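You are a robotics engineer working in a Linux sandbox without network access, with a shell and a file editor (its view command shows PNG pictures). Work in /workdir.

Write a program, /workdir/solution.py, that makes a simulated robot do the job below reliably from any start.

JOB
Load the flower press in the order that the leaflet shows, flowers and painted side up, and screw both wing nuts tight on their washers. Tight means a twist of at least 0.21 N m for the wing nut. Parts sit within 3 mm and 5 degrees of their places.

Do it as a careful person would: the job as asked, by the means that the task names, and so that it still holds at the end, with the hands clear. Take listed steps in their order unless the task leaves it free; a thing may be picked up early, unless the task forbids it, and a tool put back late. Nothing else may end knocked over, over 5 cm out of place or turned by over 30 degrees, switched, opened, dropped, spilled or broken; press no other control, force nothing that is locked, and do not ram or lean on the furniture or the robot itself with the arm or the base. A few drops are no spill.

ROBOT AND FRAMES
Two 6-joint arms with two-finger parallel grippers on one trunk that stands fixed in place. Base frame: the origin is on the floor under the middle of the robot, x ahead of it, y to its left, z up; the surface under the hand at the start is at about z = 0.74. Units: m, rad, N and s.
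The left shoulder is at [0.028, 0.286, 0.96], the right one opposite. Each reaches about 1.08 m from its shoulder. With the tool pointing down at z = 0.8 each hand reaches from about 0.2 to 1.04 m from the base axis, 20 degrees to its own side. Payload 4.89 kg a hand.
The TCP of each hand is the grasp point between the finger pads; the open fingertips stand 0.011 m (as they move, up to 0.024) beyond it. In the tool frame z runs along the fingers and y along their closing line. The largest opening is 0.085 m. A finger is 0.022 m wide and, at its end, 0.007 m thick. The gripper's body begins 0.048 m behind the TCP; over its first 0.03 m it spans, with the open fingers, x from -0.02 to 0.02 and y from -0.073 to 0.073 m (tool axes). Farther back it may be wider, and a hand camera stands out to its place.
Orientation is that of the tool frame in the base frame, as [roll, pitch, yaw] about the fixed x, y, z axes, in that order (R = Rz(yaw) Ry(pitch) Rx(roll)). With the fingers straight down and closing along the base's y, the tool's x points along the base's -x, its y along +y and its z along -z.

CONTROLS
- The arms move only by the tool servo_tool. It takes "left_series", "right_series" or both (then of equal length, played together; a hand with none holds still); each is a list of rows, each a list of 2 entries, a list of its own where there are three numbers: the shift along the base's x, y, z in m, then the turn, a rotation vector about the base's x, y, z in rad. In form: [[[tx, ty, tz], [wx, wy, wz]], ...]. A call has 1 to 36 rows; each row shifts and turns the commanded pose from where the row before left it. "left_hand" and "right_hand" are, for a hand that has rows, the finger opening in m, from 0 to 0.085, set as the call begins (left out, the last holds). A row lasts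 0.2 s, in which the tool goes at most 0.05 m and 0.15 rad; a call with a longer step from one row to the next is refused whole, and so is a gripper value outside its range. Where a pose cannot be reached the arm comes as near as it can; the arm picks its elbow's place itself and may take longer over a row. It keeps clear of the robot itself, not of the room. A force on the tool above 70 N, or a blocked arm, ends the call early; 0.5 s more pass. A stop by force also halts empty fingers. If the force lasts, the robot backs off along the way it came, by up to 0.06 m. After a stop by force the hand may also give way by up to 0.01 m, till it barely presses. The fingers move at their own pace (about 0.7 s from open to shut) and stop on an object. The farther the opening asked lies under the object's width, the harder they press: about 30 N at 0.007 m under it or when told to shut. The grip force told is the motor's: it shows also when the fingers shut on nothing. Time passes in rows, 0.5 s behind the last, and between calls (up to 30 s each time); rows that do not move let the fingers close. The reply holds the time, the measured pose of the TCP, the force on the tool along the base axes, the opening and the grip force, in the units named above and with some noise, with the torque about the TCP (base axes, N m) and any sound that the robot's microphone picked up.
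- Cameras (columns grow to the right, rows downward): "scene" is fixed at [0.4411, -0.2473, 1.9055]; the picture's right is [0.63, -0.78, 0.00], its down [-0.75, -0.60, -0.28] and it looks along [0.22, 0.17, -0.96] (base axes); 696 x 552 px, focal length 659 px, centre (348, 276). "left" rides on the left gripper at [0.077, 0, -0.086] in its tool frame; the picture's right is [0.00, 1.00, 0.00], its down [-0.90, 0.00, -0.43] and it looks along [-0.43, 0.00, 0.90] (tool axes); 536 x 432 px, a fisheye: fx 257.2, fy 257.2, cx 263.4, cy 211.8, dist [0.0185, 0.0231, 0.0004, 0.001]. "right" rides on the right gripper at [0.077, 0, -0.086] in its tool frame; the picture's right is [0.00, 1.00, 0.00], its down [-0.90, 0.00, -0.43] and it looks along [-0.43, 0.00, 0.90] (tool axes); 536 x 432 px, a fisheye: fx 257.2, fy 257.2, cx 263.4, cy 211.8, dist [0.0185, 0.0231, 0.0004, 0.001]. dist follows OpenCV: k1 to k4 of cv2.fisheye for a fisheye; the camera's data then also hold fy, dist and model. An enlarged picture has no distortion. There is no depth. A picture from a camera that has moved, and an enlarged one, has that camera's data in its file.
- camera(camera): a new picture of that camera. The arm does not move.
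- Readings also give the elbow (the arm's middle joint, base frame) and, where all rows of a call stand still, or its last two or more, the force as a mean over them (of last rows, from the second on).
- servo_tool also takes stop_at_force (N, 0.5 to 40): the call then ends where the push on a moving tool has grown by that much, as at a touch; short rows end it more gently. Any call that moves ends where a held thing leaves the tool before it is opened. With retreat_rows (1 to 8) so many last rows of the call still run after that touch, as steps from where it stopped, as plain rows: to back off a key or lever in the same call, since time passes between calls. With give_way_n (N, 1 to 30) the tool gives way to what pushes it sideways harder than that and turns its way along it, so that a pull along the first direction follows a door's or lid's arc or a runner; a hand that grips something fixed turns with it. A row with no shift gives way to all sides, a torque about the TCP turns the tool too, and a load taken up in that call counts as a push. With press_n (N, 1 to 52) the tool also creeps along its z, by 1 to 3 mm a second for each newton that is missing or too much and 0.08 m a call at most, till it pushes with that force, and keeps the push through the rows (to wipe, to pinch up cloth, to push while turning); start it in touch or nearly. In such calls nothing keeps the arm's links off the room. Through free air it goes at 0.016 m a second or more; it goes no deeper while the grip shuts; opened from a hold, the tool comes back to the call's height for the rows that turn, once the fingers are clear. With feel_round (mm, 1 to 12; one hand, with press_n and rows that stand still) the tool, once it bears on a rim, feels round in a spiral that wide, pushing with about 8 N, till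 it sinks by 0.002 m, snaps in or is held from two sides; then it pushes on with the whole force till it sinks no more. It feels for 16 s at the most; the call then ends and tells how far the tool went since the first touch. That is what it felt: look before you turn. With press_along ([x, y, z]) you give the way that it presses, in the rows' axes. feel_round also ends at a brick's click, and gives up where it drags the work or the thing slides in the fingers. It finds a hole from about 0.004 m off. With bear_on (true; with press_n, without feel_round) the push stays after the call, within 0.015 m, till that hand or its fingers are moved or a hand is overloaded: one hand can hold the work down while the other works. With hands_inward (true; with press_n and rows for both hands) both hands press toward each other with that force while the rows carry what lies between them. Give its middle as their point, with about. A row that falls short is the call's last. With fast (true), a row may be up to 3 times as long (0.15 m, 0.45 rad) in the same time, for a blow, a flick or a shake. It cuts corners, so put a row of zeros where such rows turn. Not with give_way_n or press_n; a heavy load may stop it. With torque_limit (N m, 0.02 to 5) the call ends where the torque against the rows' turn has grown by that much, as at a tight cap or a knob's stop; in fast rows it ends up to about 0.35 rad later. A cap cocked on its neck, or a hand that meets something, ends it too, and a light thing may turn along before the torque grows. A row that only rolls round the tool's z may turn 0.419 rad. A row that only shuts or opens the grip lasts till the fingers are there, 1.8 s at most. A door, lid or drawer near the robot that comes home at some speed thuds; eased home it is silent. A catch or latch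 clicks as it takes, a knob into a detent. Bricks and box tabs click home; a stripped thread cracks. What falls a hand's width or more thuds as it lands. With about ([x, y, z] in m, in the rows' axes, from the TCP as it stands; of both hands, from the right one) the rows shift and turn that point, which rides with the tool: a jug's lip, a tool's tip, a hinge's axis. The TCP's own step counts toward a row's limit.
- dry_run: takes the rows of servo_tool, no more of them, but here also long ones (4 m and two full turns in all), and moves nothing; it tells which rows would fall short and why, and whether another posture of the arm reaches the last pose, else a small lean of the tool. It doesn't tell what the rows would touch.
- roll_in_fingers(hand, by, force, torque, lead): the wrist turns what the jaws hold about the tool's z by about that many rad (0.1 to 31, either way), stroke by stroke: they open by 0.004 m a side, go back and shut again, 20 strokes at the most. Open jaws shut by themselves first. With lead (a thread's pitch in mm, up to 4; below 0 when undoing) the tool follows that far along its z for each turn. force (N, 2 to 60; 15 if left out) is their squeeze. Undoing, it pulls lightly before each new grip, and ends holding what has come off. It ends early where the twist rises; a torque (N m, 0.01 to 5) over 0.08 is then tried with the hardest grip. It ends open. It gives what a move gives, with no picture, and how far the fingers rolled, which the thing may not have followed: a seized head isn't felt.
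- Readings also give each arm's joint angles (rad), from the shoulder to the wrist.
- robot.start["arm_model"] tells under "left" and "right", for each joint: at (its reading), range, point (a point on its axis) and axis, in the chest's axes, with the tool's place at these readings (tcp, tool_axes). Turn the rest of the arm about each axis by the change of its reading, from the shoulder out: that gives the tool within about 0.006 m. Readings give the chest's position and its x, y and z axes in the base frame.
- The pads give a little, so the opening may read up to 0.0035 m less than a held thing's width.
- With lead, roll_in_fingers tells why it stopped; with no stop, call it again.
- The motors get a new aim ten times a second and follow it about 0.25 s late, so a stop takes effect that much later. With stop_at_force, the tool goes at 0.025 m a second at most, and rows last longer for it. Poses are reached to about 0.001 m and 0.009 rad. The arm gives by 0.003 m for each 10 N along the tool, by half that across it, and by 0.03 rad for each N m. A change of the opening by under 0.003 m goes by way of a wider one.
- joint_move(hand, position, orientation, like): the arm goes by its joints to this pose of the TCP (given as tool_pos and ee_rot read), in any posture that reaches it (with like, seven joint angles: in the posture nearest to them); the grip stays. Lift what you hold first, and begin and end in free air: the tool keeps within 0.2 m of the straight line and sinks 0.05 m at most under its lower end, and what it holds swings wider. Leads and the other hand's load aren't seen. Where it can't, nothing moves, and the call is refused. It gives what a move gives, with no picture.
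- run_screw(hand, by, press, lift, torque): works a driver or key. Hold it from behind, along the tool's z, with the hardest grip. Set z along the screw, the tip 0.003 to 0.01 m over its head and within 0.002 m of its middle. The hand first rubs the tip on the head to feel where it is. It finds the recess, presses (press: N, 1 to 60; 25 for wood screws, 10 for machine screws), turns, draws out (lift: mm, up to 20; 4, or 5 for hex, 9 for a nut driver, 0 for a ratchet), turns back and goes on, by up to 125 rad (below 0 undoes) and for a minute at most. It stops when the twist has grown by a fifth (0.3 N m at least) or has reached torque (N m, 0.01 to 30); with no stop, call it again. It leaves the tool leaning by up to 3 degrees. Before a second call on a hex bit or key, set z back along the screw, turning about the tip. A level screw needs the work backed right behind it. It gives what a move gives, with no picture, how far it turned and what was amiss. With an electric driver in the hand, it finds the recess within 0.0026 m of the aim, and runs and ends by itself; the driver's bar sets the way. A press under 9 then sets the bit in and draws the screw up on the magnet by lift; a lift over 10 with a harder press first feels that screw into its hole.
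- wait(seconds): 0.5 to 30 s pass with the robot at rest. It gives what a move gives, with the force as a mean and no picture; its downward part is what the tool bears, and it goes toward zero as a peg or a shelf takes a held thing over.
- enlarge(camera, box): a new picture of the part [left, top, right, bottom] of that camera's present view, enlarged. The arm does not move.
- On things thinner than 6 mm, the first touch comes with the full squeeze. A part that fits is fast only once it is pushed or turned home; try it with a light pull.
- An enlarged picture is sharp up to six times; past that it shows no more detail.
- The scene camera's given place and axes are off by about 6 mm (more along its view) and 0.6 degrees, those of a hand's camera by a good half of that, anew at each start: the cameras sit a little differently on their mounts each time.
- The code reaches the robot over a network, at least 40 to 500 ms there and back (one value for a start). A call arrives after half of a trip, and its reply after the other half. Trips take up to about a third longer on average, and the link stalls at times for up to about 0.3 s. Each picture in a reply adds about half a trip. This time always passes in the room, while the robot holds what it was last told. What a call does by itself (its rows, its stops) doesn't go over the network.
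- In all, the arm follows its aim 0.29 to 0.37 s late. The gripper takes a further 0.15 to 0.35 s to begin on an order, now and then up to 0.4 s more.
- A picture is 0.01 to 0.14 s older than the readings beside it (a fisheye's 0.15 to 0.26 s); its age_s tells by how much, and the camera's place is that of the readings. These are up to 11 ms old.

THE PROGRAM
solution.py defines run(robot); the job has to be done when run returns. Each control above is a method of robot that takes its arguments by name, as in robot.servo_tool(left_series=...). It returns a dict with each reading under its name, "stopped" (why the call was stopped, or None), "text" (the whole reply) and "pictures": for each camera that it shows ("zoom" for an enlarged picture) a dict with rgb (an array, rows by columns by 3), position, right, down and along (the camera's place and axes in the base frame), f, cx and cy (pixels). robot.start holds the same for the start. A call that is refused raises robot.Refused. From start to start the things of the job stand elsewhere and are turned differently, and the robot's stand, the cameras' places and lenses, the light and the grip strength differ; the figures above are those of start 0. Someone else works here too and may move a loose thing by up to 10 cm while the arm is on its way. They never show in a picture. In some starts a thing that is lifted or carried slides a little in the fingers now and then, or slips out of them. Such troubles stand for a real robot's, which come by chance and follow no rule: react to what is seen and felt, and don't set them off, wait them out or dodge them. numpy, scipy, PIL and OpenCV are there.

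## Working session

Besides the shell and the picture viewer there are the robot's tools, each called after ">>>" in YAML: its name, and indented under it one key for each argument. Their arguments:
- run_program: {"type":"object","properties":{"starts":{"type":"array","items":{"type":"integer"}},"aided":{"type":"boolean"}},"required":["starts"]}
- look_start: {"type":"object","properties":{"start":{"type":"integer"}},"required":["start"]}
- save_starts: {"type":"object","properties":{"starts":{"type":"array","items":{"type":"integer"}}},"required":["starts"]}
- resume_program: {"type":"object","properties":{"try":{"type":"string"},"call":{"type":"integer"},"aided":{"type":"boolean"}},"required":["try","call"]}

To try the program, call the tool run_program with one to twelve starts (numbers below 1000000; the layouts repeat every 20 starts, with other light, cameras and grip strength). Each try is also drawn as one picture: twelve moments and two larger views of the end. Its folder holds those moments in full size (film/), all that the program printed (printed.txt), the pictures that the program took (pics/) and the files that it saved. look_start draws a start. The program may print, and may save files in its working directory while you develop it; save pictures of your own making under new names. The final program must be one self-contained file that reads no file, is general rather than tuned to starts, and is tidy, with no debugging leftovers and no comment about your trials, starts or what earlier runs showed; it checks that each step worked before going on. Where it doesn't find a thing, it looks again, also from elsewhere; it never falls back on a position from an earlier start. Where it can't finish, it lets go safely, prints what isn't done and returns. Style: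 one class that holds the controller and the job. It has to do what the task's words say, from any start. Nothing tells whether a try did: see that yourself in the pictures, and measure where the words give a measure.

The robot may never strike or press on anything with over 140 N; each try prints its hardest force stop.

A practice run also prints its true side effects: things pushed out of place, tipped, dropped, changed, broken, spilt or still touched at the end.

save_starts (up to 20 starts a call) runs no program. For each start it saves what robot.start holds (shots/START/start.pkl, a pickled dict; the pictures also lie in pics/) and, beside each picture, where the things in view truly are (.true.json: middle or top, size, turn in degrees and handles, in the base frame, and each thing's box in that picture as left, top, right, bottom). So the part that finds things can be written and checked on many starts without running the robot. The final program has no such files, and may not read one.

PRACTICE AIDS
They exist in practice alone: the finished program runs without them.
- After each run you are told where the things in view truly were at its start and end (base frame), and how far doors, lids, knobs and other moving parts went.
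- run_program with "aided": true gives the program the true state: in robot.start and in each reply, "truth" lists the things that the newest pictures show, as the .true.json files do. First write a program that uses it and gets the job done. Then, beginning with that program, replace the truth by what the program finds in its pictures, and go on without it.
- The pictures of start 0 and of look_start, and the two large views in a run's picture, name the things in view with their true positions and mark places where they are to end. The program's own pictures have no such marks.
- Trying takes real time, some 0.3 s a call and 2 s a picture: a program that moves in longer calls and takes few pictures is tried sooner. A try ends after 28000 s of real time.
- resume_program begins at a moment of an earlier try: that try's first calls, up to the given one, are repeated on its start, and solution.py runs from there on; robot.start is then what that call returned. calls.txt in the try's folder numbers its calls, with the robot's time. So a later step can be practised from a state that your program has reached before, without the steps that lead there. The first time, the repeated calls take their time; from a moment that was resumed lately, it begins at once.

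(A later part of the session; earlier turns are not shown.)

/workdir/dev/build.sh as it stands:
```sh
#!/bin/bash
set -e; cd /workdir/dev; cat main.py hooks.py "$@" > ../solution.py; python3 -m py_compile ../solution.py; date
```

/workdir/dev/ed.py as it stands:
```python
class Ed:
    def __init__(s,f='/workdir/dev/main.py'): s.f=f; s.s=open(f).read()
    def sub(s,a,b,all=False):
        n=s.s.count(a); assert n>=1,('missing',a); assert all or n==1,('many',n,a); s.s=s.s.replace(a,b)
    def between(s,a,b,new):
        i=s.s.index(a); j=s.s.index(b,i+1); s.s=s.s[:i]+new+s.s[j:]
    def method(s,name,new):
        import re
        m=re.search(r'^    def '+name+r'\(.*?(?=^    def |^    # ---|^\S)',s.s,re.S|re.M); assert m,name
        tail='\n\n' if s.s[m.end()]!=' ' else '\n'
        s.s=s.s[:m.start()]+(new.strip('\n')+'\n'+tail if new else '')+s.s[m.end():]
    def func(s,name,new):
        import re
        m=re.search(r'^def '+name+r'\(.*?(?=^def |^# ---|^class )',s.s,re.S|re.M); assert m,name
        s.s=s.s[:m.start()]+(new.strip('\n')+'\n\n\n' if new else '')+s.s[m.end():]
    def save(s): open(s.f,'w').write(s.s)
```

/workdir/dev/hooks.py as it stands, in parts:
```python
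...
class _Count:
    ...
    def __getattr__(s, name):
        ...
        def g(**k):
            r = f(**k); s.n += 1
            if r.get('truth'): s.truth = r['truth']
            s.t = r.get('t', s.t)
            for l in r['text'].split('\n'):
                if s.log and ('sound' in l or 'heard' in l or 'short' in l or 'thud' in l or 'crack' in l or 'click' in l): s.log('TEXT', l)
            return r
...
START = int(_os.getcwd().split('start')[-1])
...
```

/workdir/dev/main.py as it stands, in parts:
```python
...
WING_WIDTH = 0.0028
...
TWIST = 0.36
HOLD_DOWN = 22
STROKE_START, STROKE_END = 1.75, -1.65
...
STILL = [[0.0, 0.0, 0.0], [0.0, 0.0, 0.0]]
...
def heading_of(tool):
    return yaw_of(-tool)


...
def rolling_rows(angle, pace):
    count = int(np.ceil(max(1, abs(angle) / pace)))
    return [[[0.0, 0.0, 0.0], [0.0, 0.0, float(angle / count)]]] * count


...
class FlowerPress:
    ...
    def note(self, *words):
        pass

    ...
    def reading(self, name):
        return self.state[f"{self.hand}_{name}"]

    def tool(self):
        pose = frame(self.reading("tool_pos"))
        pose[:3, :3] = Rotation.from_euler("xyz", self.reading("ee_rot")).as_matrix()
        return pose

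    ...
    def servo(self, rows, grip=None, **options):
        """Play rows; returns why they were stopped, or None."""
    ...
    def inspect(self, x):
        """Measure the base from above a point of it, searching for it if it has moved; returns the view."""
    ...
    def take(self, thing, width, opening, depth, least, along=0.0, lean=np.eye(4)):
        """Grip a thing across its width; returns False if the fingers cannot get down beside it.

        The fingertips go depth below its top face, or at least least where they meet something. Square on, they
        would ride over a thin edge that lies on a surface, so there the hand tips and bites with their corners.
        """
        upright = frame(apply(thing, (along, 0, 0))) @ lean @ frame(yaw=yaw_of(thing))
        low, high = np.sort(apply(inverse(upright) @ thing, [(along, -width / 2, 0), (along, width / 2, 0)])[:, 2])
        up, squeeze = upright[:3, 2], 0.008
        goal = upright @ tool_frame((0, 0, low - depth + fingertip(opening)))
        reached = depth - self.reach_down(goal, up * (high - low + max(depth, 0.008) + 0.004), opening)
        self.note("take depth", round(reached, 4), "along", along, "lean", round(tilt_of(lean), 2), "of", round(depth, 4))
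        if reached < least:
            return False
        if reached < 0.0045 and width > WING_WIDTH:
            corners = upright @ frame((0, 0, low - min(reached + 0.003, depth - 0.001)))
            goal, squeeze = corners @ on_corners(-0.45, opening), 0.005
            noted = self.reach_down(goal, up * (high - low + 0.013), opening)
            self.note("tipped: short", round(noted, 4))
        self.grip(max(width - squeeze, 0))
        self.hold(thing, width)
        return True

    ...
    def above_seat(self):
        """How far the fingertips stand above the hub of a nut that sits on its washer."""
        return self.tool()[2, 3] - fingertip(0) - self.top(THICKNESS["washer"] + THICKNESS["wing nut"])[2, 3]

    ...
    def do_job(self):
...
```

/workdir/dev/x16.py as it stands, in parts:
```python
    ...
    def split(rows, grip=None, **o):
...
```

```bash
cd /workdir/runs; for d in 039_*; do echo "== ${d##*start}: $(awk '/RIM/{p=1} /STEP tight/{p=0} p' $d/log.txt | grep "take depth\|SETBACK\|\] grip\|STEP" | head -24 | sed 's/^\[[^]]*\] //; s/take depth //; s/ along / a/; s/ lean / l/; s/ of .*//; s/grip \([0-9.]*\).*/G\1/; s/SETBACK \(.\{22\}\).*/SB(\1)/; s/STEP.*/|/' | tr '\n' ';' | cut -c1-330)"; done; grep -B6 -A2 "out of reach" 039_start185/log.txt | cut -c1-170; grep -B8 "SETBACK" 039_start181/log.txt | cut -c1-170;  grep -B8 "SETBACK" 039_start193/log.txt | cut -c1-170
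```

```text
== 181: -0.0018 a0 l0.0;G0.0;SB(the part has slipped o);-0.0008 a0 l0.0;G0.0027;|;-0.0003 a0 l0.0;G0.0029;
== 183: -0.004 a0 l0.0;G0.0026;|;-0.0004 a0 l0.0;G0.0029;
== 184: -0.0072 a0 l0.0;-0.0071 a-0.009 l0.0;-0.0076 a0.009 l0.0;-0.0042 a0 l0.45;G0.0026;-0.0006 a0 l0.0;G0.0031;|;-0.0002 a0 l0.0;G0.0028;
== 185: -0.007 a0 l0.0;-0.007 a-0.009 l0.0;-0.0066 a0.009 l0.0;-0.0126 a0 l0.45;SETBACK a pose is out;-0.0076 a0 l0.0;-0.0077 a-0.009 l0.0;-0.0073 a0.009 l0.0;-0.0131 a0 l0.45;-0.0042 a0 l0.45;G0.0028;-0.0008 a0 l0.0;G0.0027;|;-0.0012 a0 l0.0;G0.0027;
== 187: -0.0072 a0 l0.0;-0.0071 a-0.009 l0.0;-0.0074 a0.009 l0.0;-0.0046 a0 l0.45;-0.0089 a0 l0.45;SB(the fingers cannot get);-0.0077 a0 l0.0;-0.0074 a-0.009 l0.0;-0.0075 a0.009 l0.0;-0.0036 a0 l0.45;G0.0028;-0.0001 a0 l0.0;G0.0027;|;-0.0013 a0 l0.0;G0.0029;
== 188: -0.0071 a0 l0.0;-0.007 a-0.009 l0.0;-0.0067 a0.009 l0.0;-0.0123 a0 l0.45;-0.0018 a0 l0.45;G0.0028;-0.0009 a0 l0.0;G0.0028;|;-0.0073 a0 l0.0;-0.002 a-0.009 l0.0;G0.0027;
== 190: -0.0076 a0 l0.0;-0.0079 a-0.009 l0.0;-0.0076 a0.009 l0.0;-0.0134 a0 l0.45;-0.0053 a0 l0.45;SB(the fingers cannot get);-0.0003 a0 l0.0;G0.0027;|;-0.0077 a0 l0.0;-0.0078 a-0.009 l0.0;-0.0078 a0.009 l0.0;-0.0134 a0 l0.45;-0.0054 a0 l0.45;SB(the fingers cannot get);-0.0075 a0 l0.0;-0.0074 a-0.009 l0.0;-0.0074 a0.009 l0.0;-0.0127 a0 
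== 191: -0.0071 a0 l0.0;-0.007 a-0.009 l0.0;-0.0073 a0.009 l0.0;-0.0111 a0 l0.45;-0.0038 a0 l0.45;G0.0032;-0.0003 a0 l0.0;G0.0026;|;-0.0004 a0 l0.0;G0.0025;
== 192: -0.0025 a0 l0.0;G0.0027;|;-0.0001 a0 l0.0;G0.003;
== 193: -0.0072 a0 l0.0;-0.0071 a-0.009 l0.0;-0.0071 a0.009 l0.0;-0.0045 a0 l0.45;G0.0029;-0.0012 a0 l0.0;G0.0031;|;-0.0004 a0 l0.0;G0.003;SB(the part has slipped o);-0.0004 a0 l0.0;G0.0028;
== 194: -0.0079 a0 l0.0;-0.0081 a-0.009 l0.0;-0.0077 a0.009 l0.0;-0.0136 a0 l0.45;-0.0045 a0 l0.45;SB(the fingers cannot get);-0.0075 a0 l0.0;-0.0077 a-0.009 l0.0;-0.0073 a0.009 l0.0;-0.013 a0 l0.45;-0.0045 a0 l0.45;G0.0028;-0.0009 a0 l0.0;G0.0028;|;-0.0014 a0 l0.0;G0.0029;
== 195: -0.0079 a0 l0.0;-0.0078 a-0.009 l0.0;-0.0079 a0.009 l0.0;-0.0042 a0 l0.45;G0.003;-0.0004 a0 l0.0;G0.0031;|;-0.0 a0 l0.0;G0.003;
[316 481s v96] settled 1 [-0.1  0.2  0.3  2.4  2.4  2.3]
[317 483s v96] stopped: stopped in row 4 (right hand): the force on the tool changed by as much as was asked; the  [0.6766, 0.1139, 0.7802]
[317 483s v96] take depth -0.007 along -0.009 lean 0.0 of -0.0005
[320 489s v96] settled 0 [-0.4 -0.3  1.3 -5.  -3.6 -2.7]
[321 490s v96] stopped: stopped in row 4 (right hand): the force on the tool changed by as much as was asked; the  [0.6938, 0.1077, 0.7798]
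[321 490s v96] take depth -0.0066 along 0.009 lean 0.0 of -0.0005
[323 493s v96] TEXT right hand out of reach, approached as far as the arm can: row 4 (row 4: joint 3 at its end (1 is at the shoulder); short by 0.003 m and 0.07 rad)
[324 495s v96] TEXT right hand out of reach, approached as far as the arm can: row 5 (row 5: joint 3 at its end (1 is at the shoulder); short by 0.005 m and 0.017 rad)
[325 496s v96] TEXT right hand out of reach, approached as far as the arm can: row 2 (row 2: joint 3 at its end (1 is at the shoulder); short by 0.013 m and 0.017 rad)
[326 497s v96] TEXT right hand out of reach, approached as far as the arm can: row 1 (row 1: joint 3 at its end (1 is at the shoulder); short by 0.007 m and 0.017 rad)
[327 498s v96] TEXT right hand out of reach, approached as far as the arm can: row 1 (row 1: joint 3 at its end (1 is at the shoulder); short by 0.017 m and 0.035 rad)
[328 499s v96] TEXT right hand out of reach, approached as far as the arm can: row 1 (row 1: joint 3 at its end (1 is at the shoulder); short by 0.014 m and 0.035 rad)
[329 500s v96] TEXT right hand out of reach, approached as far as the arm can: row 1 (row 1: joint 3 at its end (1 is at the shoulder); short by 0.012 m and 0.035 rad)
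[330 500s v96] TEXT right hand out of reach, approached as far as the arm can: row 1 (row 1: joint 3 at its end (1 is at the shoulder); short by 0.01 m and 0.017 rad)
[331 501s v96] TEXT right hand out of reach, approached as far as the arm can: row 1 (row 1: joint 3 at its end (1 is at the shoulder); short by 0.009 m and 0.017 rad)
[332 502s v96] TEXT right hand out of reach, approached as far as the arm can: row 1 (row 1: joint 3 at its end (1 is at the shoulder); short by 0.009 m and 0.017 rad)
[332 502s v96] settled 7 [  4.5   3.9  -7.3 -18.   17.3  -6.8]
[333 504s v96] stopped: stopped in row 6 (right hand): the force on the tool changed by as much as was asked; the  [0.6855, 0.1206, 0.7825]
[333 504s v96] take depth -0.0126 along 0 lean 0.45 of -0.0028
[334 505s v96] TEXT right hand out of reach, approached as far as the arm can: row 3 (row 3: joint 3 at its end (1 is at the shoulder); short by 0.021 m and 0.0 rad)
[334 505s v96] SETBACK a pose is out of reach
[338 511s v97] base [ 0.5742 -0.0816  0.756 ] 0.1139 support 1.0 3
[339 511s v98] small wing nut [ 0.6418 -0.075   0.7879] -1.442 support 0.24
[314 491s v93] base [ 0.6228 -0.0945  0.756 ] -0.3144 support 0.98 3
[315 491s v94] bolt [ 0.6892 -0.1162  0.8005] [-0.09 -0.01 -0.  ] support 1.0
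[317 496s v95] wing nut [([0.579, 0.048, 0.753], 0.0, 1.21)]
[318 496s v96] small wing nut [0.5789 0.0478 0.7482] 0.348 support 0.95
[321 503s v96] settled 1 [ 0.6 -0.4  0.3  8.8  1.1 -4.6]
[322 505s v96] stopped: stopped in row 4 (right hand): the force on the tool changed by as much as was asked; the  [0.5791, 0.0482, 0.7743]
[322 505s v96] take depth -0.0018 along 0 lean 0.0 of -0.0005
[323 506s v96] grip 0.0 28.4 [0.4, -0.5, -0.6] [ 0.42  0.   26.08]
[323 506s v96] SETBACK the part has slipped out of the fingers
[178 359s v54] STEP layer 8 (top board)
[180 363s v55] top board [([0.7, -0.412, 0.77], 0.16, 0.82)]
[182 366s v56] top board [([0.7, -0.412, 0.77], 0.16, 0.77)]
[182 366s v56] sheet [ 0.6987 -0.4128  0.7702] 0.145 tilt [-0.002 -0.007] support 0.96 colour 0.82
[185 374s v56] settled 1 [ 0.2  0.3  0.6  5.8 -1.2  5.6]
[186 376s v56] take depth 0.0157 along 0 lean 0.0 of 0.0165
[187 378s v56] grip 0.0541 35.8 [1.1, 0.7, 1.6] [0.07 0.   3.16]
[188 381s v56] stopped: stopped in row 10 (right hand): the held thing left the tool; the commanded pose is now th [0.6559, -0.2974, 0.8218]
[188 381s v56] SETBACK the part has slipped out of the fingers
--
[383 756s v107] base [ 0.5713 -0.0641  0.756 ] 0.5247 support 1.0 3
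[384 756s v108] bolt [ 0.5104 -0.0991  0.8005] [-0.24  0.01 -0.  ] support 1.0
[386 763s v109] wing nut [([0.661, 0.472, 0.753], 0.0, 1.54)]
[387 763s v110] small wing nut [0.661  0.472  0.7488] 0.48 support 0.92
[390 772s v110] settled 1 [-0.  -0.1  0.   0.5  2.5  5.8]
[391 774s v110] take depth -0.0004 along 0 lean 0.0 of -0.0005
[392 776s v110] grip 0.003 31.3 [-0.2, -0.1, 0.1] [ 0.02  0.   24.88]
[393 779s v110] stopped: stopped in row 14 (left hand): the held thing left the tool; the commanded pose is now the [0.6005, 0.2411, 0.8426]
[393 779s v110] SETBACK the part has slipped out of the fingers
```

```bash
cd /workdir/runs; python3 - <<'E'
import re,glob,numpy as np
for r in ('039_start181','039_start194','039_start183'):
    T={int(l.split()[0]):float(l.split()[1]) for l in open(r+'/calls.txt') if l[0].isdigit()}
    for l in open(r+'/log.txt'):
        if 'stroke True' in l:
            n=int(l[1:].split()[0]); print(r[-3:],n,'settle %.1f seat %.1f stroke %.1f'%(T[n-2]-T[n-3],T[n-1]-T[n-2],T[n]-T[n-1]),l.split('True')[1].split()[0])
E
cat 039_start194/printed.txt | head; ls 039_start194 | grep -v "^v\|^ck" | head
```

```text
181 438 settle 0.9 seat 2.3 stroke 12.1 0.001
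181 442 settle 0.9 seat 3.0 stroke 12.2 0.0006
181 447 settle 0.9 seat 3.3 stroke 11.6 0.0005
181 452 settle 0.9 seat 3.3 stroke 7.8 0.0005
181 486 settle 0.9 seat 2.0 stroke 1.4 0.002
181 490 settle 0.9 seat 2.5 stroke 12.4 0.0013
181 496 settle 0.9 seat 2.6 stroke 12.1 0.0008
181 500 settle 1.0 seat 2.7 stroke 12.1 0.0003
181 504 settle 0.9 seat 3.4 stroke 10.7 0.0005
181 507 settle 1.8 seat 2.5 stroke 7.8 0.0005
181 516 settle 0.9 seat 2.8 stroke 7.7 0.0004
194 466 settle 2.3 seat 2.5 stroke 10.4 0.0004
194 470 settle 0.9 seat 2.7 stroke 7.9 0.0006
194 515 settle 1.7 seat 2.1 stroke 1.4 0.0005
194 519 settle 0.9 seat 2.7 stroke 10.1 0.0005
194 523 settle 0.9 seat 2.1 stroke 7.8 0.0004
194 531 settle 4.1 seat 1.9 stroke 7.8 0.0006
183 456 settle 1.0 seat 3.0 stroke 5.1 0.0005
183 506 settle 1.8 seat 2.2 stroke 10.1 0.0003
183 510 settle 1.0 seat 2.2 stroke 7.8 0.0006
183 519 settle 1.0 seat 2.2 stroke 9.6 0.0004
183 523 settle 0.9 seat 6.4 stroke 8.0 0.0005
calls.txt
film
film.png
log.txt
pics
printed.txt
solution.py
```

```bash
cd /workdir/dev && cat > e29.py <<'E'
from ed import Ed
e=Ed()
e.sub('''            if self.take(nut, WING_WIDTH, 0.008 + 0.007 * slant, -0.0005 - 0.005 * slant, -0.0045, along, lean):
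''','''            rise, most = 0.0005 + 0.005 * slant, 0.0045 + 0.003 * slant
            if self.take(nut, WING_WIDTH, 0.008 + 0.007 * slant, -rise, -most, along, lean):
''')
e.sub('''            self.inspect(0.0)
''','''            self.inspect(-0.06)
''')
e.sub('''            first = max(turn, -0.5)
''','''            self.note("seat", round(self.above_seat(), 4), self.reading("width"), self.reading("wrist_force"))
            first = max(turn, -0.5)
''')
e.save()
E
python3 e29.py; cp main.py main_v15.py
sed -i "s/if s.log and ('sound' in l/if s.log and ('its limit' in l or 'sound' in l/" hooks.py
ls ../runs/039_start194 | grep ck_ | tr '\n' ' '
cat > x18.py <<'E'
RESUME = {194: ('039_start194', '474')}
def script(d):
    if START != 194: return d.do_job()
    d.note(d.robot.start['text']); d.note(d.hand, d.above_seat())
    heading = heading_of(d.tool()); turn = STROKE_END - heading; first = max(turn, -0.5)
    d.servo([STILL] * 7 + rolling_rows(first, 0.08) + rolling_rows(turn - first, 0.15), 0.0, press_n=HOLD_DOWN, torque_limit=TWIST)
    d.note(d.state['text']); d.note(d.above_seat())
E
grep -n STEP ../runs/039_start194/log.txt | tail -4
```

```text
ck_0.pkl ck_103.pkl ck_130.pkl ck_158.pkl ck_17.pkl ck_177.pkl ck_196.pkl ck_217.pkl ck_246.pkl ck_277.pkl ck_34.pkl ck_397.pkl ck_423.pkl ck_471.pkl ck_524.pkl ck_532.pkl ck_58.pkl ck_79.pkl ck_end.pkl 287:[423 655s v122] STEP tightening wing nut 2
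324:[471 791s v124] STEP tightening wing nut 1
364:[524 934s v126] STEP checking wing nut 2
371:[532 955s v128] STEP leaving the press in its place
```

```bash
cd /workdir/dev && sed -i "s/'474'/'471'/" x18.py && ./build.sh x18.py
```

```text
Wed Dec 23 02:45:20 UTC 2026
```

>>> resume_program:
  try: "039_start194"
  call: 514
  aided: true

```text
start 194: the program ran to its end; ended at 913 s after 1 calls; force stops 0; side effects: press base is still touched; press nut b is still touched; picture: runs/040_start194/film.png
truly, at the start (base frame, m): flower press base middle [0.635, -0.116, 0.77], turned -11.0 degrees; corrugated spacer middle [0.705, 0.111, 0.764], turned 19.0 degrees; flower blotter middle [0.68, 0.185, 0.763], turned 19.0 degrees; pink blotter middle [0.712, -0.318, 0.763], turned -7.0 degrees; corrugated spacer middle [0.703, -0.396, 0.764], turned -7.0 degrees; flower blotter middle [0.685, -0.551, 0.763], turned -7.0 degrees; pink blotter middle [0.63, 0.333, 0.763], turned 19.0 degrees; corrugated spacer middle [0.655, 0.259, 0.764], turned 19.0 degrees; press top board middle [0.694, -0.473, 0.767], turned -7.0 degrees; washer middle [0.588, 0.09, 0.762], turned -71.0 degrees; washer middle [0.593, -0.321, 0.762], turned -97.0 degrees; wing nut middle [0.489, -0.09, 0.749], turned 40.0 degrees; wing nut middle [0.573, -0.211, 0.749], turned 41.0 degrees; spacer tray middle [0.677, -0.432, 0.753], turned -97.0 degrees; blotter tray middle [0.647, 0.215, 0.753], turned -71.0 degrees
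truly, at the end (base frame, m): flower press base middle [0.633, -0.118, 0.77], turned -12.0 degrees; corrugated spacer middle [0.633, -0.118, 0.767], turned -12.0 degrees; flower blotter middle [0.634, -0.117, 0.762], turned -12.0 degrees; pink blotter middle [0.632, -0.118, 0.772], turned -12.0 degrees; corrugated spacer middle [0.633, -0.118, 0.775], turned -13.0 degrees; flower blotter middle [0.633, -0.117, 0.77], turned -12.0 degrees; pink blotter middle [0.634, -0.117, 0.764], turned -12.0 degrees; corrugated spacer middle [0.634, -0.118, 0.759], turned -12.0 degrees; press top board middle [0.634, -0.118, 0.781], turned -12.0 degrees; washer middle [0.565, -0.104, 0.786], turned -67.0 degrees; washer middle [0.701, -0.133, 0.786], turned -106.0 degrees; wing nut middle [0.565, -0.104, 0.796], turned 8.0 degrees; wing nut middle [0.702, -0.132, 0.796], turned 16.0 degrees; flower press leaflet middle [0.972, -0.059, 0.873], turned -87.0 degrees; spacer tray middle [0.677, -0.432, 0.753], turned -97.0 degrees; blotter tray middle [0.647, 0.215, 0.753], turned -71.0 degrees
```

>>> run_program:
  starts: [264,265,266,267,268,269,270,271,272,273,274,275]

```text
start 264: the program ran to its end; ended at 883 s after 452 calls; force stops 0; side effects: none; picture: runs/041_start264/film.png
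truly, at the start (base frame, m): flower press base middle [0.658, 0.087, 0.77], turned 165.0 degrees; corrugated spacer middle [0.664, 0.235, 0.764], turned -7.0 degrees; flower blotter middle [0.674, 0.312, 0.763], turned -7.0 degrees; pink blotter middle [0.632, -0.092, 0.763], turned 17.0 degrees; corrugated spacer middle [0.655, -0.166, 0.764], turned 17.0 degrees; flower blotter middle [0.702, -0.315, 0.763], turned 17.0 degrees; pink blotter middle [0.693, 0.467, 0.763], turned -7.0 degrees; corrugated spacer middle [0.683, 0.39, 0.764], turned -7.0 degrees; press top board middle [0.679, -0.241, 0.767], turned 17.0 degrees; washer middle [0.549, 0.266, 0.762], turned -97.0 degrees; washer middle [0.524, -0.143, 0.762], turned -73.0 degrees; wing nut middle [0.542, 0.304, 0.757], turned 143.0 degrees; wing nut middle [0.566, -0.269, 0.757], turned -37.0 degrees; blotter tray middle [0.657, 0.354, 0.753], turned -97.0 degrees; spacer tray middle [0.646, -0.21, 0.753], turned -73.0 degrees
truly, at the end (base frame, m): flower press base middle [0.66, 0.09, 0.77], turned 165.0 degrees; corrugated spacer middle [0.66, 0.09, 0.759], turned -15.0 degrees; flower blotter middle [0.66, 0.091, 0.762], turned -15.0 degrees; pink blotter middle [0.659, 0.09, 0.772], turned -15.0 degrees; corrugated spacer middle [0.659, 0.091, 0.775], turned -15.0 degrees; flower blotter middle [0.659, 0.091, 0.77], turned -15.0 degrees; pink blotter middle [0.66, 0.091, 0.764], turned -15.0 degrees; corrugated spacer middle [0.659, 0.091, 0.767], turned -15.0 degrees; press top board middle [0.659, 0.091, 0.781], turned -15.0 degrees; washer middle [0.727, 0.072, 0.786], turned -106.0 degrees; washer middle [0.592, 0.108, 0.786], turned -66.0 degrees; wing nut middle [0.727, 0.072,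 0.796], turned 91.0 degrees; wing nut middle [0.592, 0.108, 0.796], turned -103.0 degrees; blotter tray middle [0.657, 0.354, 0.753], turned -97.0 degrees; spacer tray middle [0.646, -0.21, 0.753], turned -73.0 degrees
The press is loaded and both wing nuts are tight.

start 265: the program ran to its end; ended at 1032 s after 477 calls; force stops 0; side effects: none; picture: runs/041_start265/film.png
truly, at the start (base frame, m): flower press base middle [0.575, -0.084, 0.77], turned -174.0 degrees; corrugated spacer middle [0.627, 0.167, 0.764], turned -3.0 degrees; flower blotter middle [0.632, 0.245, 0.763], turned -3.0 degrees; pink blotter middle [0.655, -0.245, 0.763], turned -10.0 degrees; corrugated spacer middle [0.641, -0.321, 0.764], turned -10.0 degrees; flower blotter middle [0.614, -0.475, 0.763], turned -10.0 degrees; pink blotter middle [0.641, 0.4, 0.763], turned -3.0 degrees; corrugated spacer middle [0.636, 0.323, 0.764], turned -3.0 degrees; press top board middle [0.627, -0.398, 0.767], turned -10.0 degrees; washer middle [0.51, 0.191, 0.762], turned -93.0 degrees; washer middle [0.536, -0.24, 0.762], turned -100.0 degrees; wing nut middle [0.424, 0.202, 0.749], turned 117.0 degrees; wing nut middle [0.423, -0.277, 0.749], turned 111.0 degrees; blotter tray middle [0.612, 0.285, 0.753], turned -93.0 degrees; spacer tray middle [0.613, -0.356, 0.753], turned -100.0 degrees; flower press leaflet middle [0.909, 0.028, 0.873], turned -95.0 degrees
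truly, at the end (base frame, m): flower press base middle [0.575, -0.084, 0.77], turned -174.0 degrees; corrugated spacer middle [0.575, -0.084, 0.767], turned 6.0 degrees; flower blotter middle [0.576, -0.085, 0.762], turned 6.0 degrees; pink blotter middle [0.575, -0.085, 0.772], turned 6.0 degrees; corrugated spacer middle [0.575, -0.084, 0.775], turned 6.0 degrees; flower blotter middle [0.575, -0.084, 0.77], turned 5.0 degrees; pink blotter middle [0.575, -0.084, 0.764], turned 6.0 degrees; corrugated spacer middle [0.575, -0.084, 0.759], turned 6.0 degrees; press top board middle [0.575, -0.084, 0.781], turned 6.0 degrees; washer middle [0.505, -0.091, 0.786], turned -99.0 degrees; washer middle [0.645, -0.078, 0.786], turned -112.0 degrees; wing nut middle [0.505, -0.091, 0.796], turned 76.0 degrees; wing nut middle [0.645, -0.077, 0.796], turned 82.0 degrees; spacer tray middle [0.613, -0.356, 0.753], turned -100.0 degrees; blotter tray middle [0.612, 0.285, 0.753], turned -93.0 degrees
The press is loaded and both wing nuts are tight.

start 266: the program ran to its end; ended at 1098 s after 507 calls; force stops 0; side effects: none; picture: runs/041_start266/film.png
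truly, at the start (base frame, m): flower press base middle [0.761, -0.079, 0.77], turned 165.0 degrees; corrugated spacer middle [0.741, 0.128, 0.764], turned 9.0 degrees; flower blotter middle [0.729, 0.205, 0.763], turned 9.0 degrees; pink blotter middle [0.749, -0.263, 0.763], turned -6.0 degrees; corrugated spacer middle [0.741, -0.34, 0.764], turned -6.0 degrees; flower blotter middle [0.726, -0.496, 0.763], turned -6.0 degrees; pink blotter middle [0.704, 0.359, 0.763], turned 9.0 degrees; corrugated spacer middle [0.716, 0.282, 0.764], turned 9.0 degrees; press top board middle [0.734, -0.418, 0.767], turned -6.0 degrees; washer middle [0.622, 0.126, 0.762], turned -81.0 degrees; washer middle [0.63, -0.268, 0.762], turned -96.0 degrees; wing nut middle [0.563, -0.009, 0.749], turned 157.0 degrees; wing nut middle [0.564, -0.141, 0.749], turned -29.0 degrees; blotter tray middle [0.701, 0.24, 0.753], turned -81.0 degrees; spacer tray middle [0.716, -0.377, 0.753], turned -96.0 degrees
truly, at the end (base frame, m): flower press base middle [0.754, -0.096, 0.77], turned 148.0 degrees; corrugated spacer middle [0.753, -0.096, 0.767], turned -32.0 degrees; flower blotter middle [0.754, -0.096, 0.762], turned -32.0 degrees; pink blotter middle [0.754, -0.096, 0.772], turned -32.0 degrees; corrugated spacer middle [0.753, -0.096, 0.775], turned -32.0 degrees; flower blotter middle [0.754, -0.095, 0.77], turned -32.0 degrees; pink blotter middle [0.754, -0.097, 0.764], turned -32.0 degrees; corrugated spacer middle [0.753, -0.096, 0.759], turned -32.0 degrees; press top board middle [0.754, -0.095, 0.781], turned -32.0 degrees; washer middle [0.694, -0.059, 0.786], turned -90.0 degrees; washer middle [0.813, -0.133, 0.786], turned -118.0 degrees; wing nut middle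 [0.694, -0.059, 0.796], turned 104.0 degrees; wing nut middle [0.813, -0.133, 0.796], turned -84.0 degrees; spacer tray middle [0.716, -0.377, 0.753], turned -96.0 degrees; blotter tray middle [0.701, 0.24, 0.753], turned -81.0 degrees
The press is loaded and both wing nuts are tight.

start 267: the program ran to its end; ended at 866 s after 482 calls; force stops 0; side effects: none; picture: runs/041_start267/film.png
truly, at the start (base frame, m): flower press base middle [0.651, 0.041, 0.77], turned 36.0 degrees; corrugated spacer middle [0.642, 0.217, 0.764], turned -1.0 degrees; flower blotter middle [0.644, 0.295, 0.763], turned -1.0 degrees; pink blotter middle [0.661, -0.221, 0.763], turned 2.0 degrees; corrugated spacer middle [0.663, -0.299, 0.764], turned 2.0 degrees; flower blotter middle [0.667, -0.455, 0.763], turned 2.0 degrees; pink blotter middle [0.647, 0.451, 0.763], turned -1.0 degrees; corrugated spacer middle [0.646, 0.373, 0.764], turned -1.0 degrees; press top board middle [0.665, -0.377, 0.767], turned 2.0 degrees; washer middle [0.525, 0.236, 0.762], turned -91.0 degrees; washer middle [0.543, -0.241, 0.762], turned -88.0 degrees; wing nut middle [0.442, 0.333, 0.749], turned 151.0 degrees; wing nut middle [0.456, -0.027, 0.749], turned 137.0 degrees; blotter tray middle [0.623, 0.334, 0.753], turned -91.0 degrees; spacer tray middle [0.642, -0.338, 0.753], turned -88.0 degrees; flower press leaflet middle [0.897, 0.075, 0.873], turned -91.0 degrees
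truly, at the end (base frame, m): flower press base middle [0.65, 0.04, 0.77], turned 36.0 degrees; corrugated spacer middle [0.65, 0.04, 0.767], turned 35.0 degrees; flower blotter middle [0.65, 0.041, 0.762], turned 35.0 degrees; pink blotter middle [0.65, 0.04, 0.772], turned 35.0 degrees; corrugated spacer middle [0.65, 0.041, 0.775], turned 35.0 degrees; flower blotter middle [0.649, 0.041, 0.77], turned 35.0 degrees; pink blotter middle [0.649, 0.041, 0.764], turned 35.0 degrees; corrugated spacer middle [0.65, 0.041, 0.759], turned 35.0 degrees; press top board middle [0.65, 0.041, 0.781], turned 35.0 degrees; washer middle [0.707, 0.081, 0.786], turned -93.0 degrees; washer middle [0.593, 0.0, 0.786], turned -88.0 degrees; wing nut middle [0.593, 0.0, 0.796], turned 94.0 degrees; wing nut middle [0.707, 0.081, 0.796], turned 101.0 degrees; blotter tray middle [0.623, 0.334, 0.753], turned -91.0 degrees; spacer tray middle [0.642, -0.338, 0.753], turned -88.0 degrees
The press is loaded and both wing nuts are tight.

start 268: the program ran to its end; ended at 1158 s after 500 calls; force stops 0; side effects: none; picture: runs/041_start268/film.png
truly, at the start (base frame, m): flower press base middle [0.763, 0.028, 0.77], turned -71.0 degrees; corrugated spacer middle [0.734, 0.211, 0.764], turned -5.0 degrees; flower blotter middle [0.741, 0.289, 0.763], turned -5.0 degrees; pink blotter middle [0.709, -0.14, 0.763], turned 2.0 degrees; corrugated spacer middle [0.711, -0.218, 0.764], turned 2.0 degrees; flower blotter middle [0.715, -0.374, 0.763], turned 2.0 degrees; pink blotter middle [0.754, 0.444, 0.763], turned -5.0 degrees; corrugated spacer middle [0.747, 0.367, 0.764], turned -5.0 degrees; press top board middle [0.713, -0.296, 0.766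], turned 2.0 degrees; washer middle [0.618, 0.238, 0.762], turned -95.0 degrees; washer middle [0.591, -0.16, 0.762], turned -88.0 degrees; wing nut middle [0.655, -0.055, 0.749], turned -156.0 degrees; wing nut middle [0.552, -0.204, 0.749], turned 60.0 degrees; spacer tray middle [0.69, -0.257, 0.753], turned -88.0 degrees; blotter tray middle [0.722, 0.329, 0.753], turned -95.0 degrees
truly, at the end (base frame, m): flower press base middle [0.767, 0.031, 0.77], turned -73.0 degrees; corrugated spacer middle [0.766, 0.032, 0.767], turned -73.0 degrees; flower blotter middle [0.767, 0.031, 0.762], turned -73.0 degrees; pink blotter middle [0.766, 0.032, 0.772], turned -73.0 degrees; corrugated spacer middle [0.767, 0.031, 0.775], turned -73.0 degrees; flower blotter middle [0.766, 0.032, 0.77], turned -73.0 degrees; pink blotter middle [0.766, 0.031, 0.764], turned -73.0 degrees; corrugated spacer middle [0.766, 0.031, 0.759], turned -73.0 degrees; press top board middle [0.767, 0.03, 0.781], turned -73.0 degrees; washer middle [0.746, 0.097, 0.786], turned -105.0 degrees; washer middle [0.787, -0.035, 0.786], turned -88.0 degrees; wing nut middle [0.787, -0.036, 0.796], turned 167.0 degrees; wing nut middle [0.746, 0.098, 0.796], turned 25.0 degrees; blotter tray middle [0.722, 0.329, 0.753], turned -95.0 degrees; spacer tray middle [0.69, -0.257, 0.753], turned -88.0 degrees
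The press is loaded and both wing nuts are tight.

start 269: the program ran to its end; ended at 1241 s after 640 calls; force stops 0; side effects: none; picture: runs/041_start269/film.png
truly, at the start (base frame, m): flower press base middle [0.622, -0.058, 0.77], turned -171.0 degrees; corrugated spacer middle [0.607, 0.086, 0.764], turned -7.0 degrees; flower blotter middle [0.616, 0.163, 0.763], turned -7.0 degrees; pink blotter middle [0.601, -0.263, 0.763], turned 12.0 degrees; corrugated spacer middle [0.618, -0.339, 0.764], turned 12.0 degrees; flower blotter middle [0.651, -0.491, 0.763], turned 12.0 degrees; pink blotter middle [0.633, 0.318, 0.763], turned -7.0 degrees; corrugated spacer middle [0.624, 0.24, 0.764], turned -7.0 degrees; press top board middle [0.635, -0.415, 0.767], turned 12.0 degrees; washer middle [0.491, 0.116, 0.762], turned -97.0 degrees; washer middle [0.49, -0.305, 0.762], turned -78.0 degrees; wing nut middle [0.708, 0.406, 0.749], turned 23.0 degrees; wing nut middle [0.681, -0.152, 0.749], turned -168.0 degrees; blotter tray middle [0.598, 0.204, 0.753], turned -97.0 degrees; flower press leaflet middle [0.891, 0.019, 0.873], turned -87.0 degrees; spacer tray middle [0.605, -0.382, 0.753], turned -78.0 degrees
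truly, at the end (base frame, m): flower press base middle [0.624, -0.059, 0.77], turned -171.0 degrees; corrugated spacer middle [0.623, -0.059, 0.767], turned 9.0 degrees; flower blotter middle [0.623, -0.059, 0.762], turned 9.0 degrees; pink blotter middle [0.623, -0.06, 0.772], turned 9.0 degrees; corrugated spacer middle [0.624, -0.059, 0.775], turned 9.0 degrees; flower blotter middle [0.623, -0.059, 0.77], turned 9.0 degrees; pink blotter middle [0.623, -0.059, 0.764], turned 9.0 degrees; corrugated spacer middle [0.623, -0.059, 0.759], turned 9.0 degrees; press top board middle [0.623, -0.059, 0.781], turned 9.0 degrees; washer middle [0.554, -0.07, 0.786], turned -106.0 degrees; washer middle [0.692, -0.048, 0.786], turned -56.0 degrees; wing nut middle [0.555, -0.07, 0.796], turned -13.0 degrees; wing nut middle [0.693, -0.048, 0.796], turned 135.0 degrees; spacer tray middle [0.605, -0.382, 0.753], turned -78.0 degrees; blotter tray middle [0.598, 0.204, 0.753], turned -97.0 degrees
The press is loaded and both wing nuts are tight.

start 270: the program ran to its end; ended at 937 s after 535 calls; force stops 0; side effects: none; picture: runs/041_start270/film.png
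truly, at the start (base frame, m): flower press base middle [0.573, -0.051, 0.77], turned -87.0 degrees; corrugated spacer middle [0.608, 0.132, 0.764], turned 8.0 degrees; flower blotter middle [0.597, 0.209, 0.763], turned 8.0 degrees; pink blotter middle [0.562, -0.213, 0.763], turned 1.0 degrees; corrugated spacer middle [0.563, -0.291, 0.764], turned 1.0 degrees; flower blotter middle [0.565, -0.447, 0.763], turned 1.0 degrees; pink blotter middle [0.574, 0.363, 0.763], turned 8.0 degrees; corrugated spacer middle [0.585, 0.286, 0.764], turned 8.0 degrees; press top board middle [0.564, -0.369, 0.767], turned 1.0 degrees; washer middle [0.489, 0.132, 0.762], turned -82.0 degrees; washer middle [0.444, -0.232, 0.762], turned -89.0 degrees; wing nut middle [0.469, -0.011, 0.749], turned -130.0 degrees; wing nut middle [0.609, -0.554, 0.749], turned 81.0 degrees; blotter tray middle [0.569, 0.245, 0.753], turned -82.0 degrees; spacer tray middle [0.541, -0.33, 0.753], turned -89.0 degrees; flower press leaflet middle [0.87, -0.01, 0.873], turned -101.0 degrees
truly, at the end (base frame, m): flower press base middle [0.573, -0.05, 0.77], turned -88.0 degrees; corrugated spacer middle [0.574, -0.049, 0.767], turned -88.0 degrees; flower blotter middle [0.573, -0.05, 0.762], turned -88.0 degrees; pink blotter middle [0.574, -0.05, 0.771], turned -88.0 degrees; corrugated spacer middle [0.573, -0.05, 0.774], turned -87.0 degrees; flower blotter middle [0.574, -0.049, 0.77], turned -88.0 degrees; pink blotter middle [0.573, -0.049, 0.764], turned -88.0 degrees; corrugated spacer middle [0.573, -0.05, 0.759], turned -88.0 degrees; press top board middle [0.573, -0.05, 0.781], turned -88.0 degrees; washer middle [0.576, -0.119, 0.786], turned -75.0 degrees; washer middle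 [0.57, 0.02, 0.786], turned -88.0 degrees; wing nut middle [0.469, -0.011, 0.749], turned -130.0 degrees; wing nut middle [0.648, -0.632, 0.749], turned 71.0 degrees; spacer tray middle [0.541, -0.33, 0.753], turned -89.0 degrees; blotter tray middle [0.569, 0.245, 0.753], turned -82.0 degrees
Stopped: stopped in row 12 (right hand): the arm was blocked (forearm on something outside); the commanded pose is now the measured one. Not done: setting on wing nut 1, setting on wing nut 2, tightening wing nut 2, tightening wing nut 1, checking wing nut 2, leaving the press in its place

start 271: the program ran to its end; ended at 835 s after 421 calls; force stops 1, the hardest at 70 N; side effects: none; picture: runs/041_start271/film.png
truly, at the start (base frame, m): flower press base middle [0.43, -0.117, 0.77], turned -79.0 degrees; corrugated spacer middle [0.61, 0.07, 0.764], turned 10.0 degrees; flower blotter middle [0.597, 0.147, 0.763], turned 10.0 degrees; pink blotter middle [0.549, -0.345, 0.763], turned 13.0 degrees; corrugated spacer middle [0.566, -0.421, 0.764], turned 13.0 degrees; flower blotter middle [0.601, -0.573, 0.763], turned 13.0 degrees; pink blotter middle [0.571, 0.301, 0.763], turned 10.0 degrees; corrugated spacer middle [0.584, 0.224, 0.764], turned 10.0 degrees; press top board middle [0.584, -0.497, 0.767], turned 13.0 degrees; washer middle [0.491, 0.067, 0.762], turned -80.0 degrees; washer middle [0.438, -0.388, 0.762], turned -77.0 degrees; wing nut middle [0.658, -0.163, 0.749], turned 38.0 degrees; wing nut middle [0.632, -0.227, 0.749], turned -63.0 degrees; blotter tray middle [0.569, 0.182, 0.753], turned -80.0 degrees; spacer tray middle [0.554, -0.464, 0.753], turned -77.0 degrees; flower press leaflet middle [0.847,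 -0.191, 0.873], turned -90.0 degrees
truly, at the end (base frame, m): flower press base middle [0.432, -0.117, 0.77], turned -77.0 degrees; corrugated spacer middle [0.432, -0.117, 0.767], turned -77.0 degrees; flower blotter middle [0.432, -0.117, 0.762], turned -77.0 degrees; pink blotter middle [0.432, -0.117, 0.772], turned -77.0 degrees; corrugated spacer middle [0.431, -0.117, 0.775], turned -77.0 degrees; flower blotter middle [0.432, -0.117, 0.77], turned -77.0 degrees; pink blotter middle [0.432, -0.117, 0.764], turned -77.0 degrees; corrugated spacer middle [0.432, -0.117, 0.759], turned -77.0 degrees; press top board middle [0.432, -0.117, 0.781], turned -77.0 degrees; washer middle [0.447, -0.185, 0.786], turned -68.0 degrees; washer middle [0.417, -0.049, 0.786], turned -62.0 degrees; wing nut middle [0.416, -0.049, 0.796], turned 0.0 degrees; wing nut middle [0.448, -0.185, 0.796], turned -94.0 degrees; spacer tray middle [0.554, -0.464, 0.753], turned -77.0 degrees; blotter tray middle [0.569, 0.182, 0.753], turned -80.0 degrees
The press is loaded and both wing nuts are tight.

start 272: the program ran to its end; ended at 894 s after 457 calls; force stops 0; side effects: none; picture: runs/041_start272/film.png
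truly, at the start (base frame, m): flower press base middle [0.749, 0.054, 0.77], turned 37.0 degrees; corrugated spacer middle [0.794, 0.249, 0.764], turned 7.0 degrees; flower blotter middle [0.784, 0.326, 0.763], turned 7.0 degrees; pink blotter middle [0.755, -0.151, 0.763], turned 13.0 degrees; corrugated spacer middle [0.772, -0.227, 0.764], turned 13.0 degrees; flower blotter middle [0.807, -0.379, 0.763], turned 13.0 degrees; pink blotter middle [0.765, 0.481, 0.763], turned 7.0 degrees; corrugated spacer middle [0.775, 0.404, 0.764], turned 7.0 degrees; press top board middle [0.79, -0.303, 0.767], turned 13.0 degrees; washer middle [0.675, 0.251, 0.762], turned -83.0 degrees; washer middle [0.644, -0.194, 0.762], turned -77.0 degrees; wing nut middle [0.581, 0.002, 0.749], turned -29.0 degrees; wing nut middle [0.612, 0.136, 0.749], turned 74.0 degrees; blotter tray middle [0.758, 0.362, 0.753], turned -83.0 degrees; spacer tray middle [0.76, -0.27, 0.753], turned -77.0 degrees
truly, at the end (base frame, m): flower press base middle [0.751, 0.053, 0.77], turned 36.0 degrees; corrugated spacer middle [0.752, 0.053, 0.767], turned 37.0 degrees; flower blotter middle [0.751, 0.053, 0.762], turned 36.0 degrees; pink blotter middle [0.751, 0.053, 0.772], turned 36.0 degrees; corrugated spacer middle [0.751, 0.053, 0.775], turned 36.0 degrees; flower blotter middle [0.751, 0.053, 0.77], turned 37.0 degrees; pink blotter middle [0.75, 0.053, 0.764], turned 36.0 degrees; corrugated spacer middle [0.75, 0.054, 0.759], turned 36.0 degrees; press top board middle [0.751, 0.053, 0.781], turned 37.0 degrees; washer middle [0.807, 0.095, 0.786], turned -76.0 degrees; washer middle [0.694, 0.012, 0.786], turned -70.0 degrees; wing nut middle [0.694, 0.012, 0.796], turned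 -59.0 degrees; wing nut middle [0.807, 0.095, 0.796], turned 40.0 degrees; blotter tray middle [0.758, 0.362, 0.753], turned -83.0 degrees; spacer tray middle [0.759, -0.27, 0.753], turned -77.0 degrees
The press is loaded and both wing nuts are tight.

start 273: the program ran to its end; ended at 949 s after 448 calls; force stops 0; side effects: none; picture: runs/041_start273/film.png
truly, at the start (base frame, m): flower press base middle [0.572, -0.062, 0.77], turned 31.0 degrees; corrugated spacer middle [0.713, 0.094, 0.764], turned -2.0 degrees; flower blotter middle [0.716, 0.172, 0.763], turned -2.0 degrees; pink blotter middle [0.676, -0.259, 0.763], turned 8.0 degrees; corrugated spacer middle [0.687, -0.337, 0.764], turned 8.0 degrees; flower blotter middle [0.71, -0.491, 0.763], turned 8.0 degrees; pink blotter middle [0.722, 0.328, 0.763], turned -2.0 degrees; corrugated spacer middle [0.719, 0.25, 0.764], turned -2.0 degrees; press top board middle [0.699, -0.414, 0.767], turned 8.0 degrees; washer middle [0.596, 0.115, 0.762], turned -92.0 degrees; washer middle [0.562, -0.293, 0.762], turned -82.0 degrees; wing nut middle [0.661, 0.471, 0.749], turned -152.0 degrees; wing nut middle [0.714, -0.064, 0.749], turned 52.0 degrees; blotter tray middle [0.696, 0.211, 0.753], turned -92.0 degrees; spacer tray middle [0.671, -0.378, 0.753], turned -82.0 degrees
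truly, at the end (base frame, m): flower press base middle [0.573, -0.064, 0.77], turned 30.0 degrees; corrugated spacer middle [0.572, -0.064, 0.759], turned 30.0 degrees; flower blotter middle [0.574, -0.064, 0.762], turned 30.0 degrees; pink blotter middle [0.573, -0.064, 0.772], turned 30.0 degrees; corrugated spacer middle [0.573, -0.065, 0.775], turned 30.0 degrees; flower blotter middle [0.573, -0.064, 0.77], turned 30.0 degrees; pink blotter middle [0.572, -0.064, 0.764], turned 30.0 degrees; corrugated spacer middle [0.573, -0.064, 0.767], turned 30.0 degrees; press top board middle [0.573, -0.065, 0.781], turned 30.0 degrees; washer middle [0.513, -0.099, 0.786], turned -114.0 degrees; washer middle [0.633, -0.029, 0.786], turned -74.0 degrees; wing nut middle [0.512, -0.099, 0.796], turned 151.0 degrees; wing nut middle [0.633, -0.029, 0.796], turned -7.0 degrees; spacer tray middle [0.671, -0.378, 0.753], turned -82.0 degrees; blotter tray middle [0.696, 0.211, 0.753], turned -92.0 degrees
The press is loaded and both wing nuts are tight.

start 274: the program ran to its end; ended at 866 s after 445 calls; force stops 0; side effects: none; picture: runs/041_start274/film.png
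truly, at the start (base frame, m): flower press base middle [0.635, -0.116, 0.77], turned -11.0 degrees; corrugated spacer middle [0.705, 0.112, 0.764], turned 19.0 degrees; flower blotter middle [0.68, 0.185, 0.763], turned 19.0 degrees; pink blotter middle [0.713, -0.318, 0.763], turned -7.0 degrees; corrugated spacer middle [0.703, -0.396, 0.764], turned -7.0 degrees; flower blotter middle [0.685, -0.551, 0.763], turned -7.0 degrees; pink blotter middle [0.63, 0.333, 0.763], turned 19.0 degrees; corrugated spacer middle [0.655, 0.259, 0.764], turned 19.0 degrees; press top board middle [0.694, -0.473, 0.767], turned -7.0 degrees; washer middle [0.588, 0.09, 0.762], turned -71.0 degrees; washer middle [0.593, -0.321, 0.762], turned -97.0 degrees; wing nut middle [0.489, -0.09, 0.749], turned 40.0 degrees; wing nut middle [0.573, -0.211, 0.749], turned 41.0 degrees; blotter tray middle [0.647, 0.215, 0.753], turned -71.0 degrees; spacer tray middle [0.677, -0.432, 0.753], turned -97.0 degrees
truly, at the end (base frame, m): flower press base middle [0.634, -0.114, 0.77], turned -11.0 degrees; corrugated spacer middle [0.633, -0.113, 0.767], turned -11.0 degrees; flower blotter middle [0.634, -0.114, 0.762], turned -11.0 degrees; pink blotter middle [0.634, -0.113, 0.772], turned -12.0 degrees; corrugated spacer middle [0.635, -0.114, 0.775], turned -12.0 degrees; flower blotter middle [0.634, -0.114, 0.77], turned -11.0 degrees; pink blotter middle [0.634, -0.113, 0.764], turned -11.0 degrees; corrugated spacer middle [0.633, -0.113, 0.759], turned -12.0 degrees; press top board middle [0.635, -0.114, 0.781], turned -11.0 degrees; washer middle [0.565, -0.1, 0.786], turned -65.0 degrees; washer middle [0.702, -0.127, 0.786], turned -105.0 degrees; wing nut middle [0.565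, -0.1, 0.796], turned 9.0 degrees; wing nut middle [0.702, -0.127, 0.796], turned 10.0 degrees; spacer tray middle [0.677, -0.432, 0.753], turned -97.0 degrees; blotter tray middle [0.647, 0.215, 0.753], turned -71.0 degrees
The press is loaded and both wing nuts are tight.

start 275: the program ran to its end; ended at 913 s after 449 calls; force stops 0; side effects: none; picture: runs/041_start275/film.png
truly, at the start (base frame, m): flower press base middle [0.755, -0.012, 0.77], turned -177.0 degrees; corrugated spacer middle [0.734, 0.151, 0.764], turned 3.0 degrees; flower blotter middle [0.73, 0.229, 0.763], turned 3.0 degrees; pink blotter middle [0.713, -0.191, 0.763], turned -1.0 degrees; corrugated spacer middle [0.712, -0.269, 0.764], turned -1.0 degrees; flower blotter middle [0.709, -0.425, 0.763], turned -1.0 degrees; pink blotter middle [0.722, 0.384, 0.763], turned 3.0 degrees; corrugated spacer middle [0.726, 0.307, 0.764], turned 3.0 degrees; press top board middle [0.711, -0.347, 0.767], turned -1.0 degrees; washer middle [0.615, 0.162, 0.762], turned -87.0 degrees; washer middle [0.595, -0.206, 0.762], turned -91.0 degrees; wing nut middle [0.542, -0.034, 0.749], turned 112.0 degrees; wing nut middle [0.774, -0.555, 0.749], turned 87.0 degrees; blotter tray middle [0.706, 0.266, 0.753], turned -87.0 degrees; spacer tray middle [0.689, -0.308, 0.753], turned -91.0 degrees; flower press leaflet middle [1.019, 0.032, 0.873], turned -107.0 degrees
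truly, at the end (base frame, m): flower press base middle [0.758, -0.012, 0.77], turned -177.0 degrees; corrugated spacer middle [0.758, -0.012, 0.767], turned 3.0 degrees; flower blotter middle [0.757, -0.012, 0.762], turned 3.0 degrees; pink blotter middle [0.758, -0.012, 0.772], turned 3.0 degrees; corrugated spacer middle [0.758, -0.012, 0.775], turned 3.0 degrees; flower blotter middle [0.758, -0.012, 0.77], turned 3.0 degrees; pink blotter middle [0.758, -0.011, 0.764], turned 3.0 degrees; corrugated spacer middle [0.757, -0.012, 0.759], turned 3.0 degrees; press top board middle [0.757, -0.011, 0.781], turned 3.0 degrees; washer middle [0.688, -0.015, 0.786], turned -84.0 degrees; washer middle [0.828, -0.008, 0.786], turned -92.0 degrees; wing nut middle [0.688, -0.016, 0.796], turned 71.0 degrees; wing nut middle [0.828, -0.008, 0.796], turned 102.0 degrees; spacer tray middle [0.689, -0.308, 0.753], turned -91.0 degrees; blotter tray middle [0.706, 0.266, 0.753], turned -87.0 degrees
The press is loaded and both wing nuts are tight.
```

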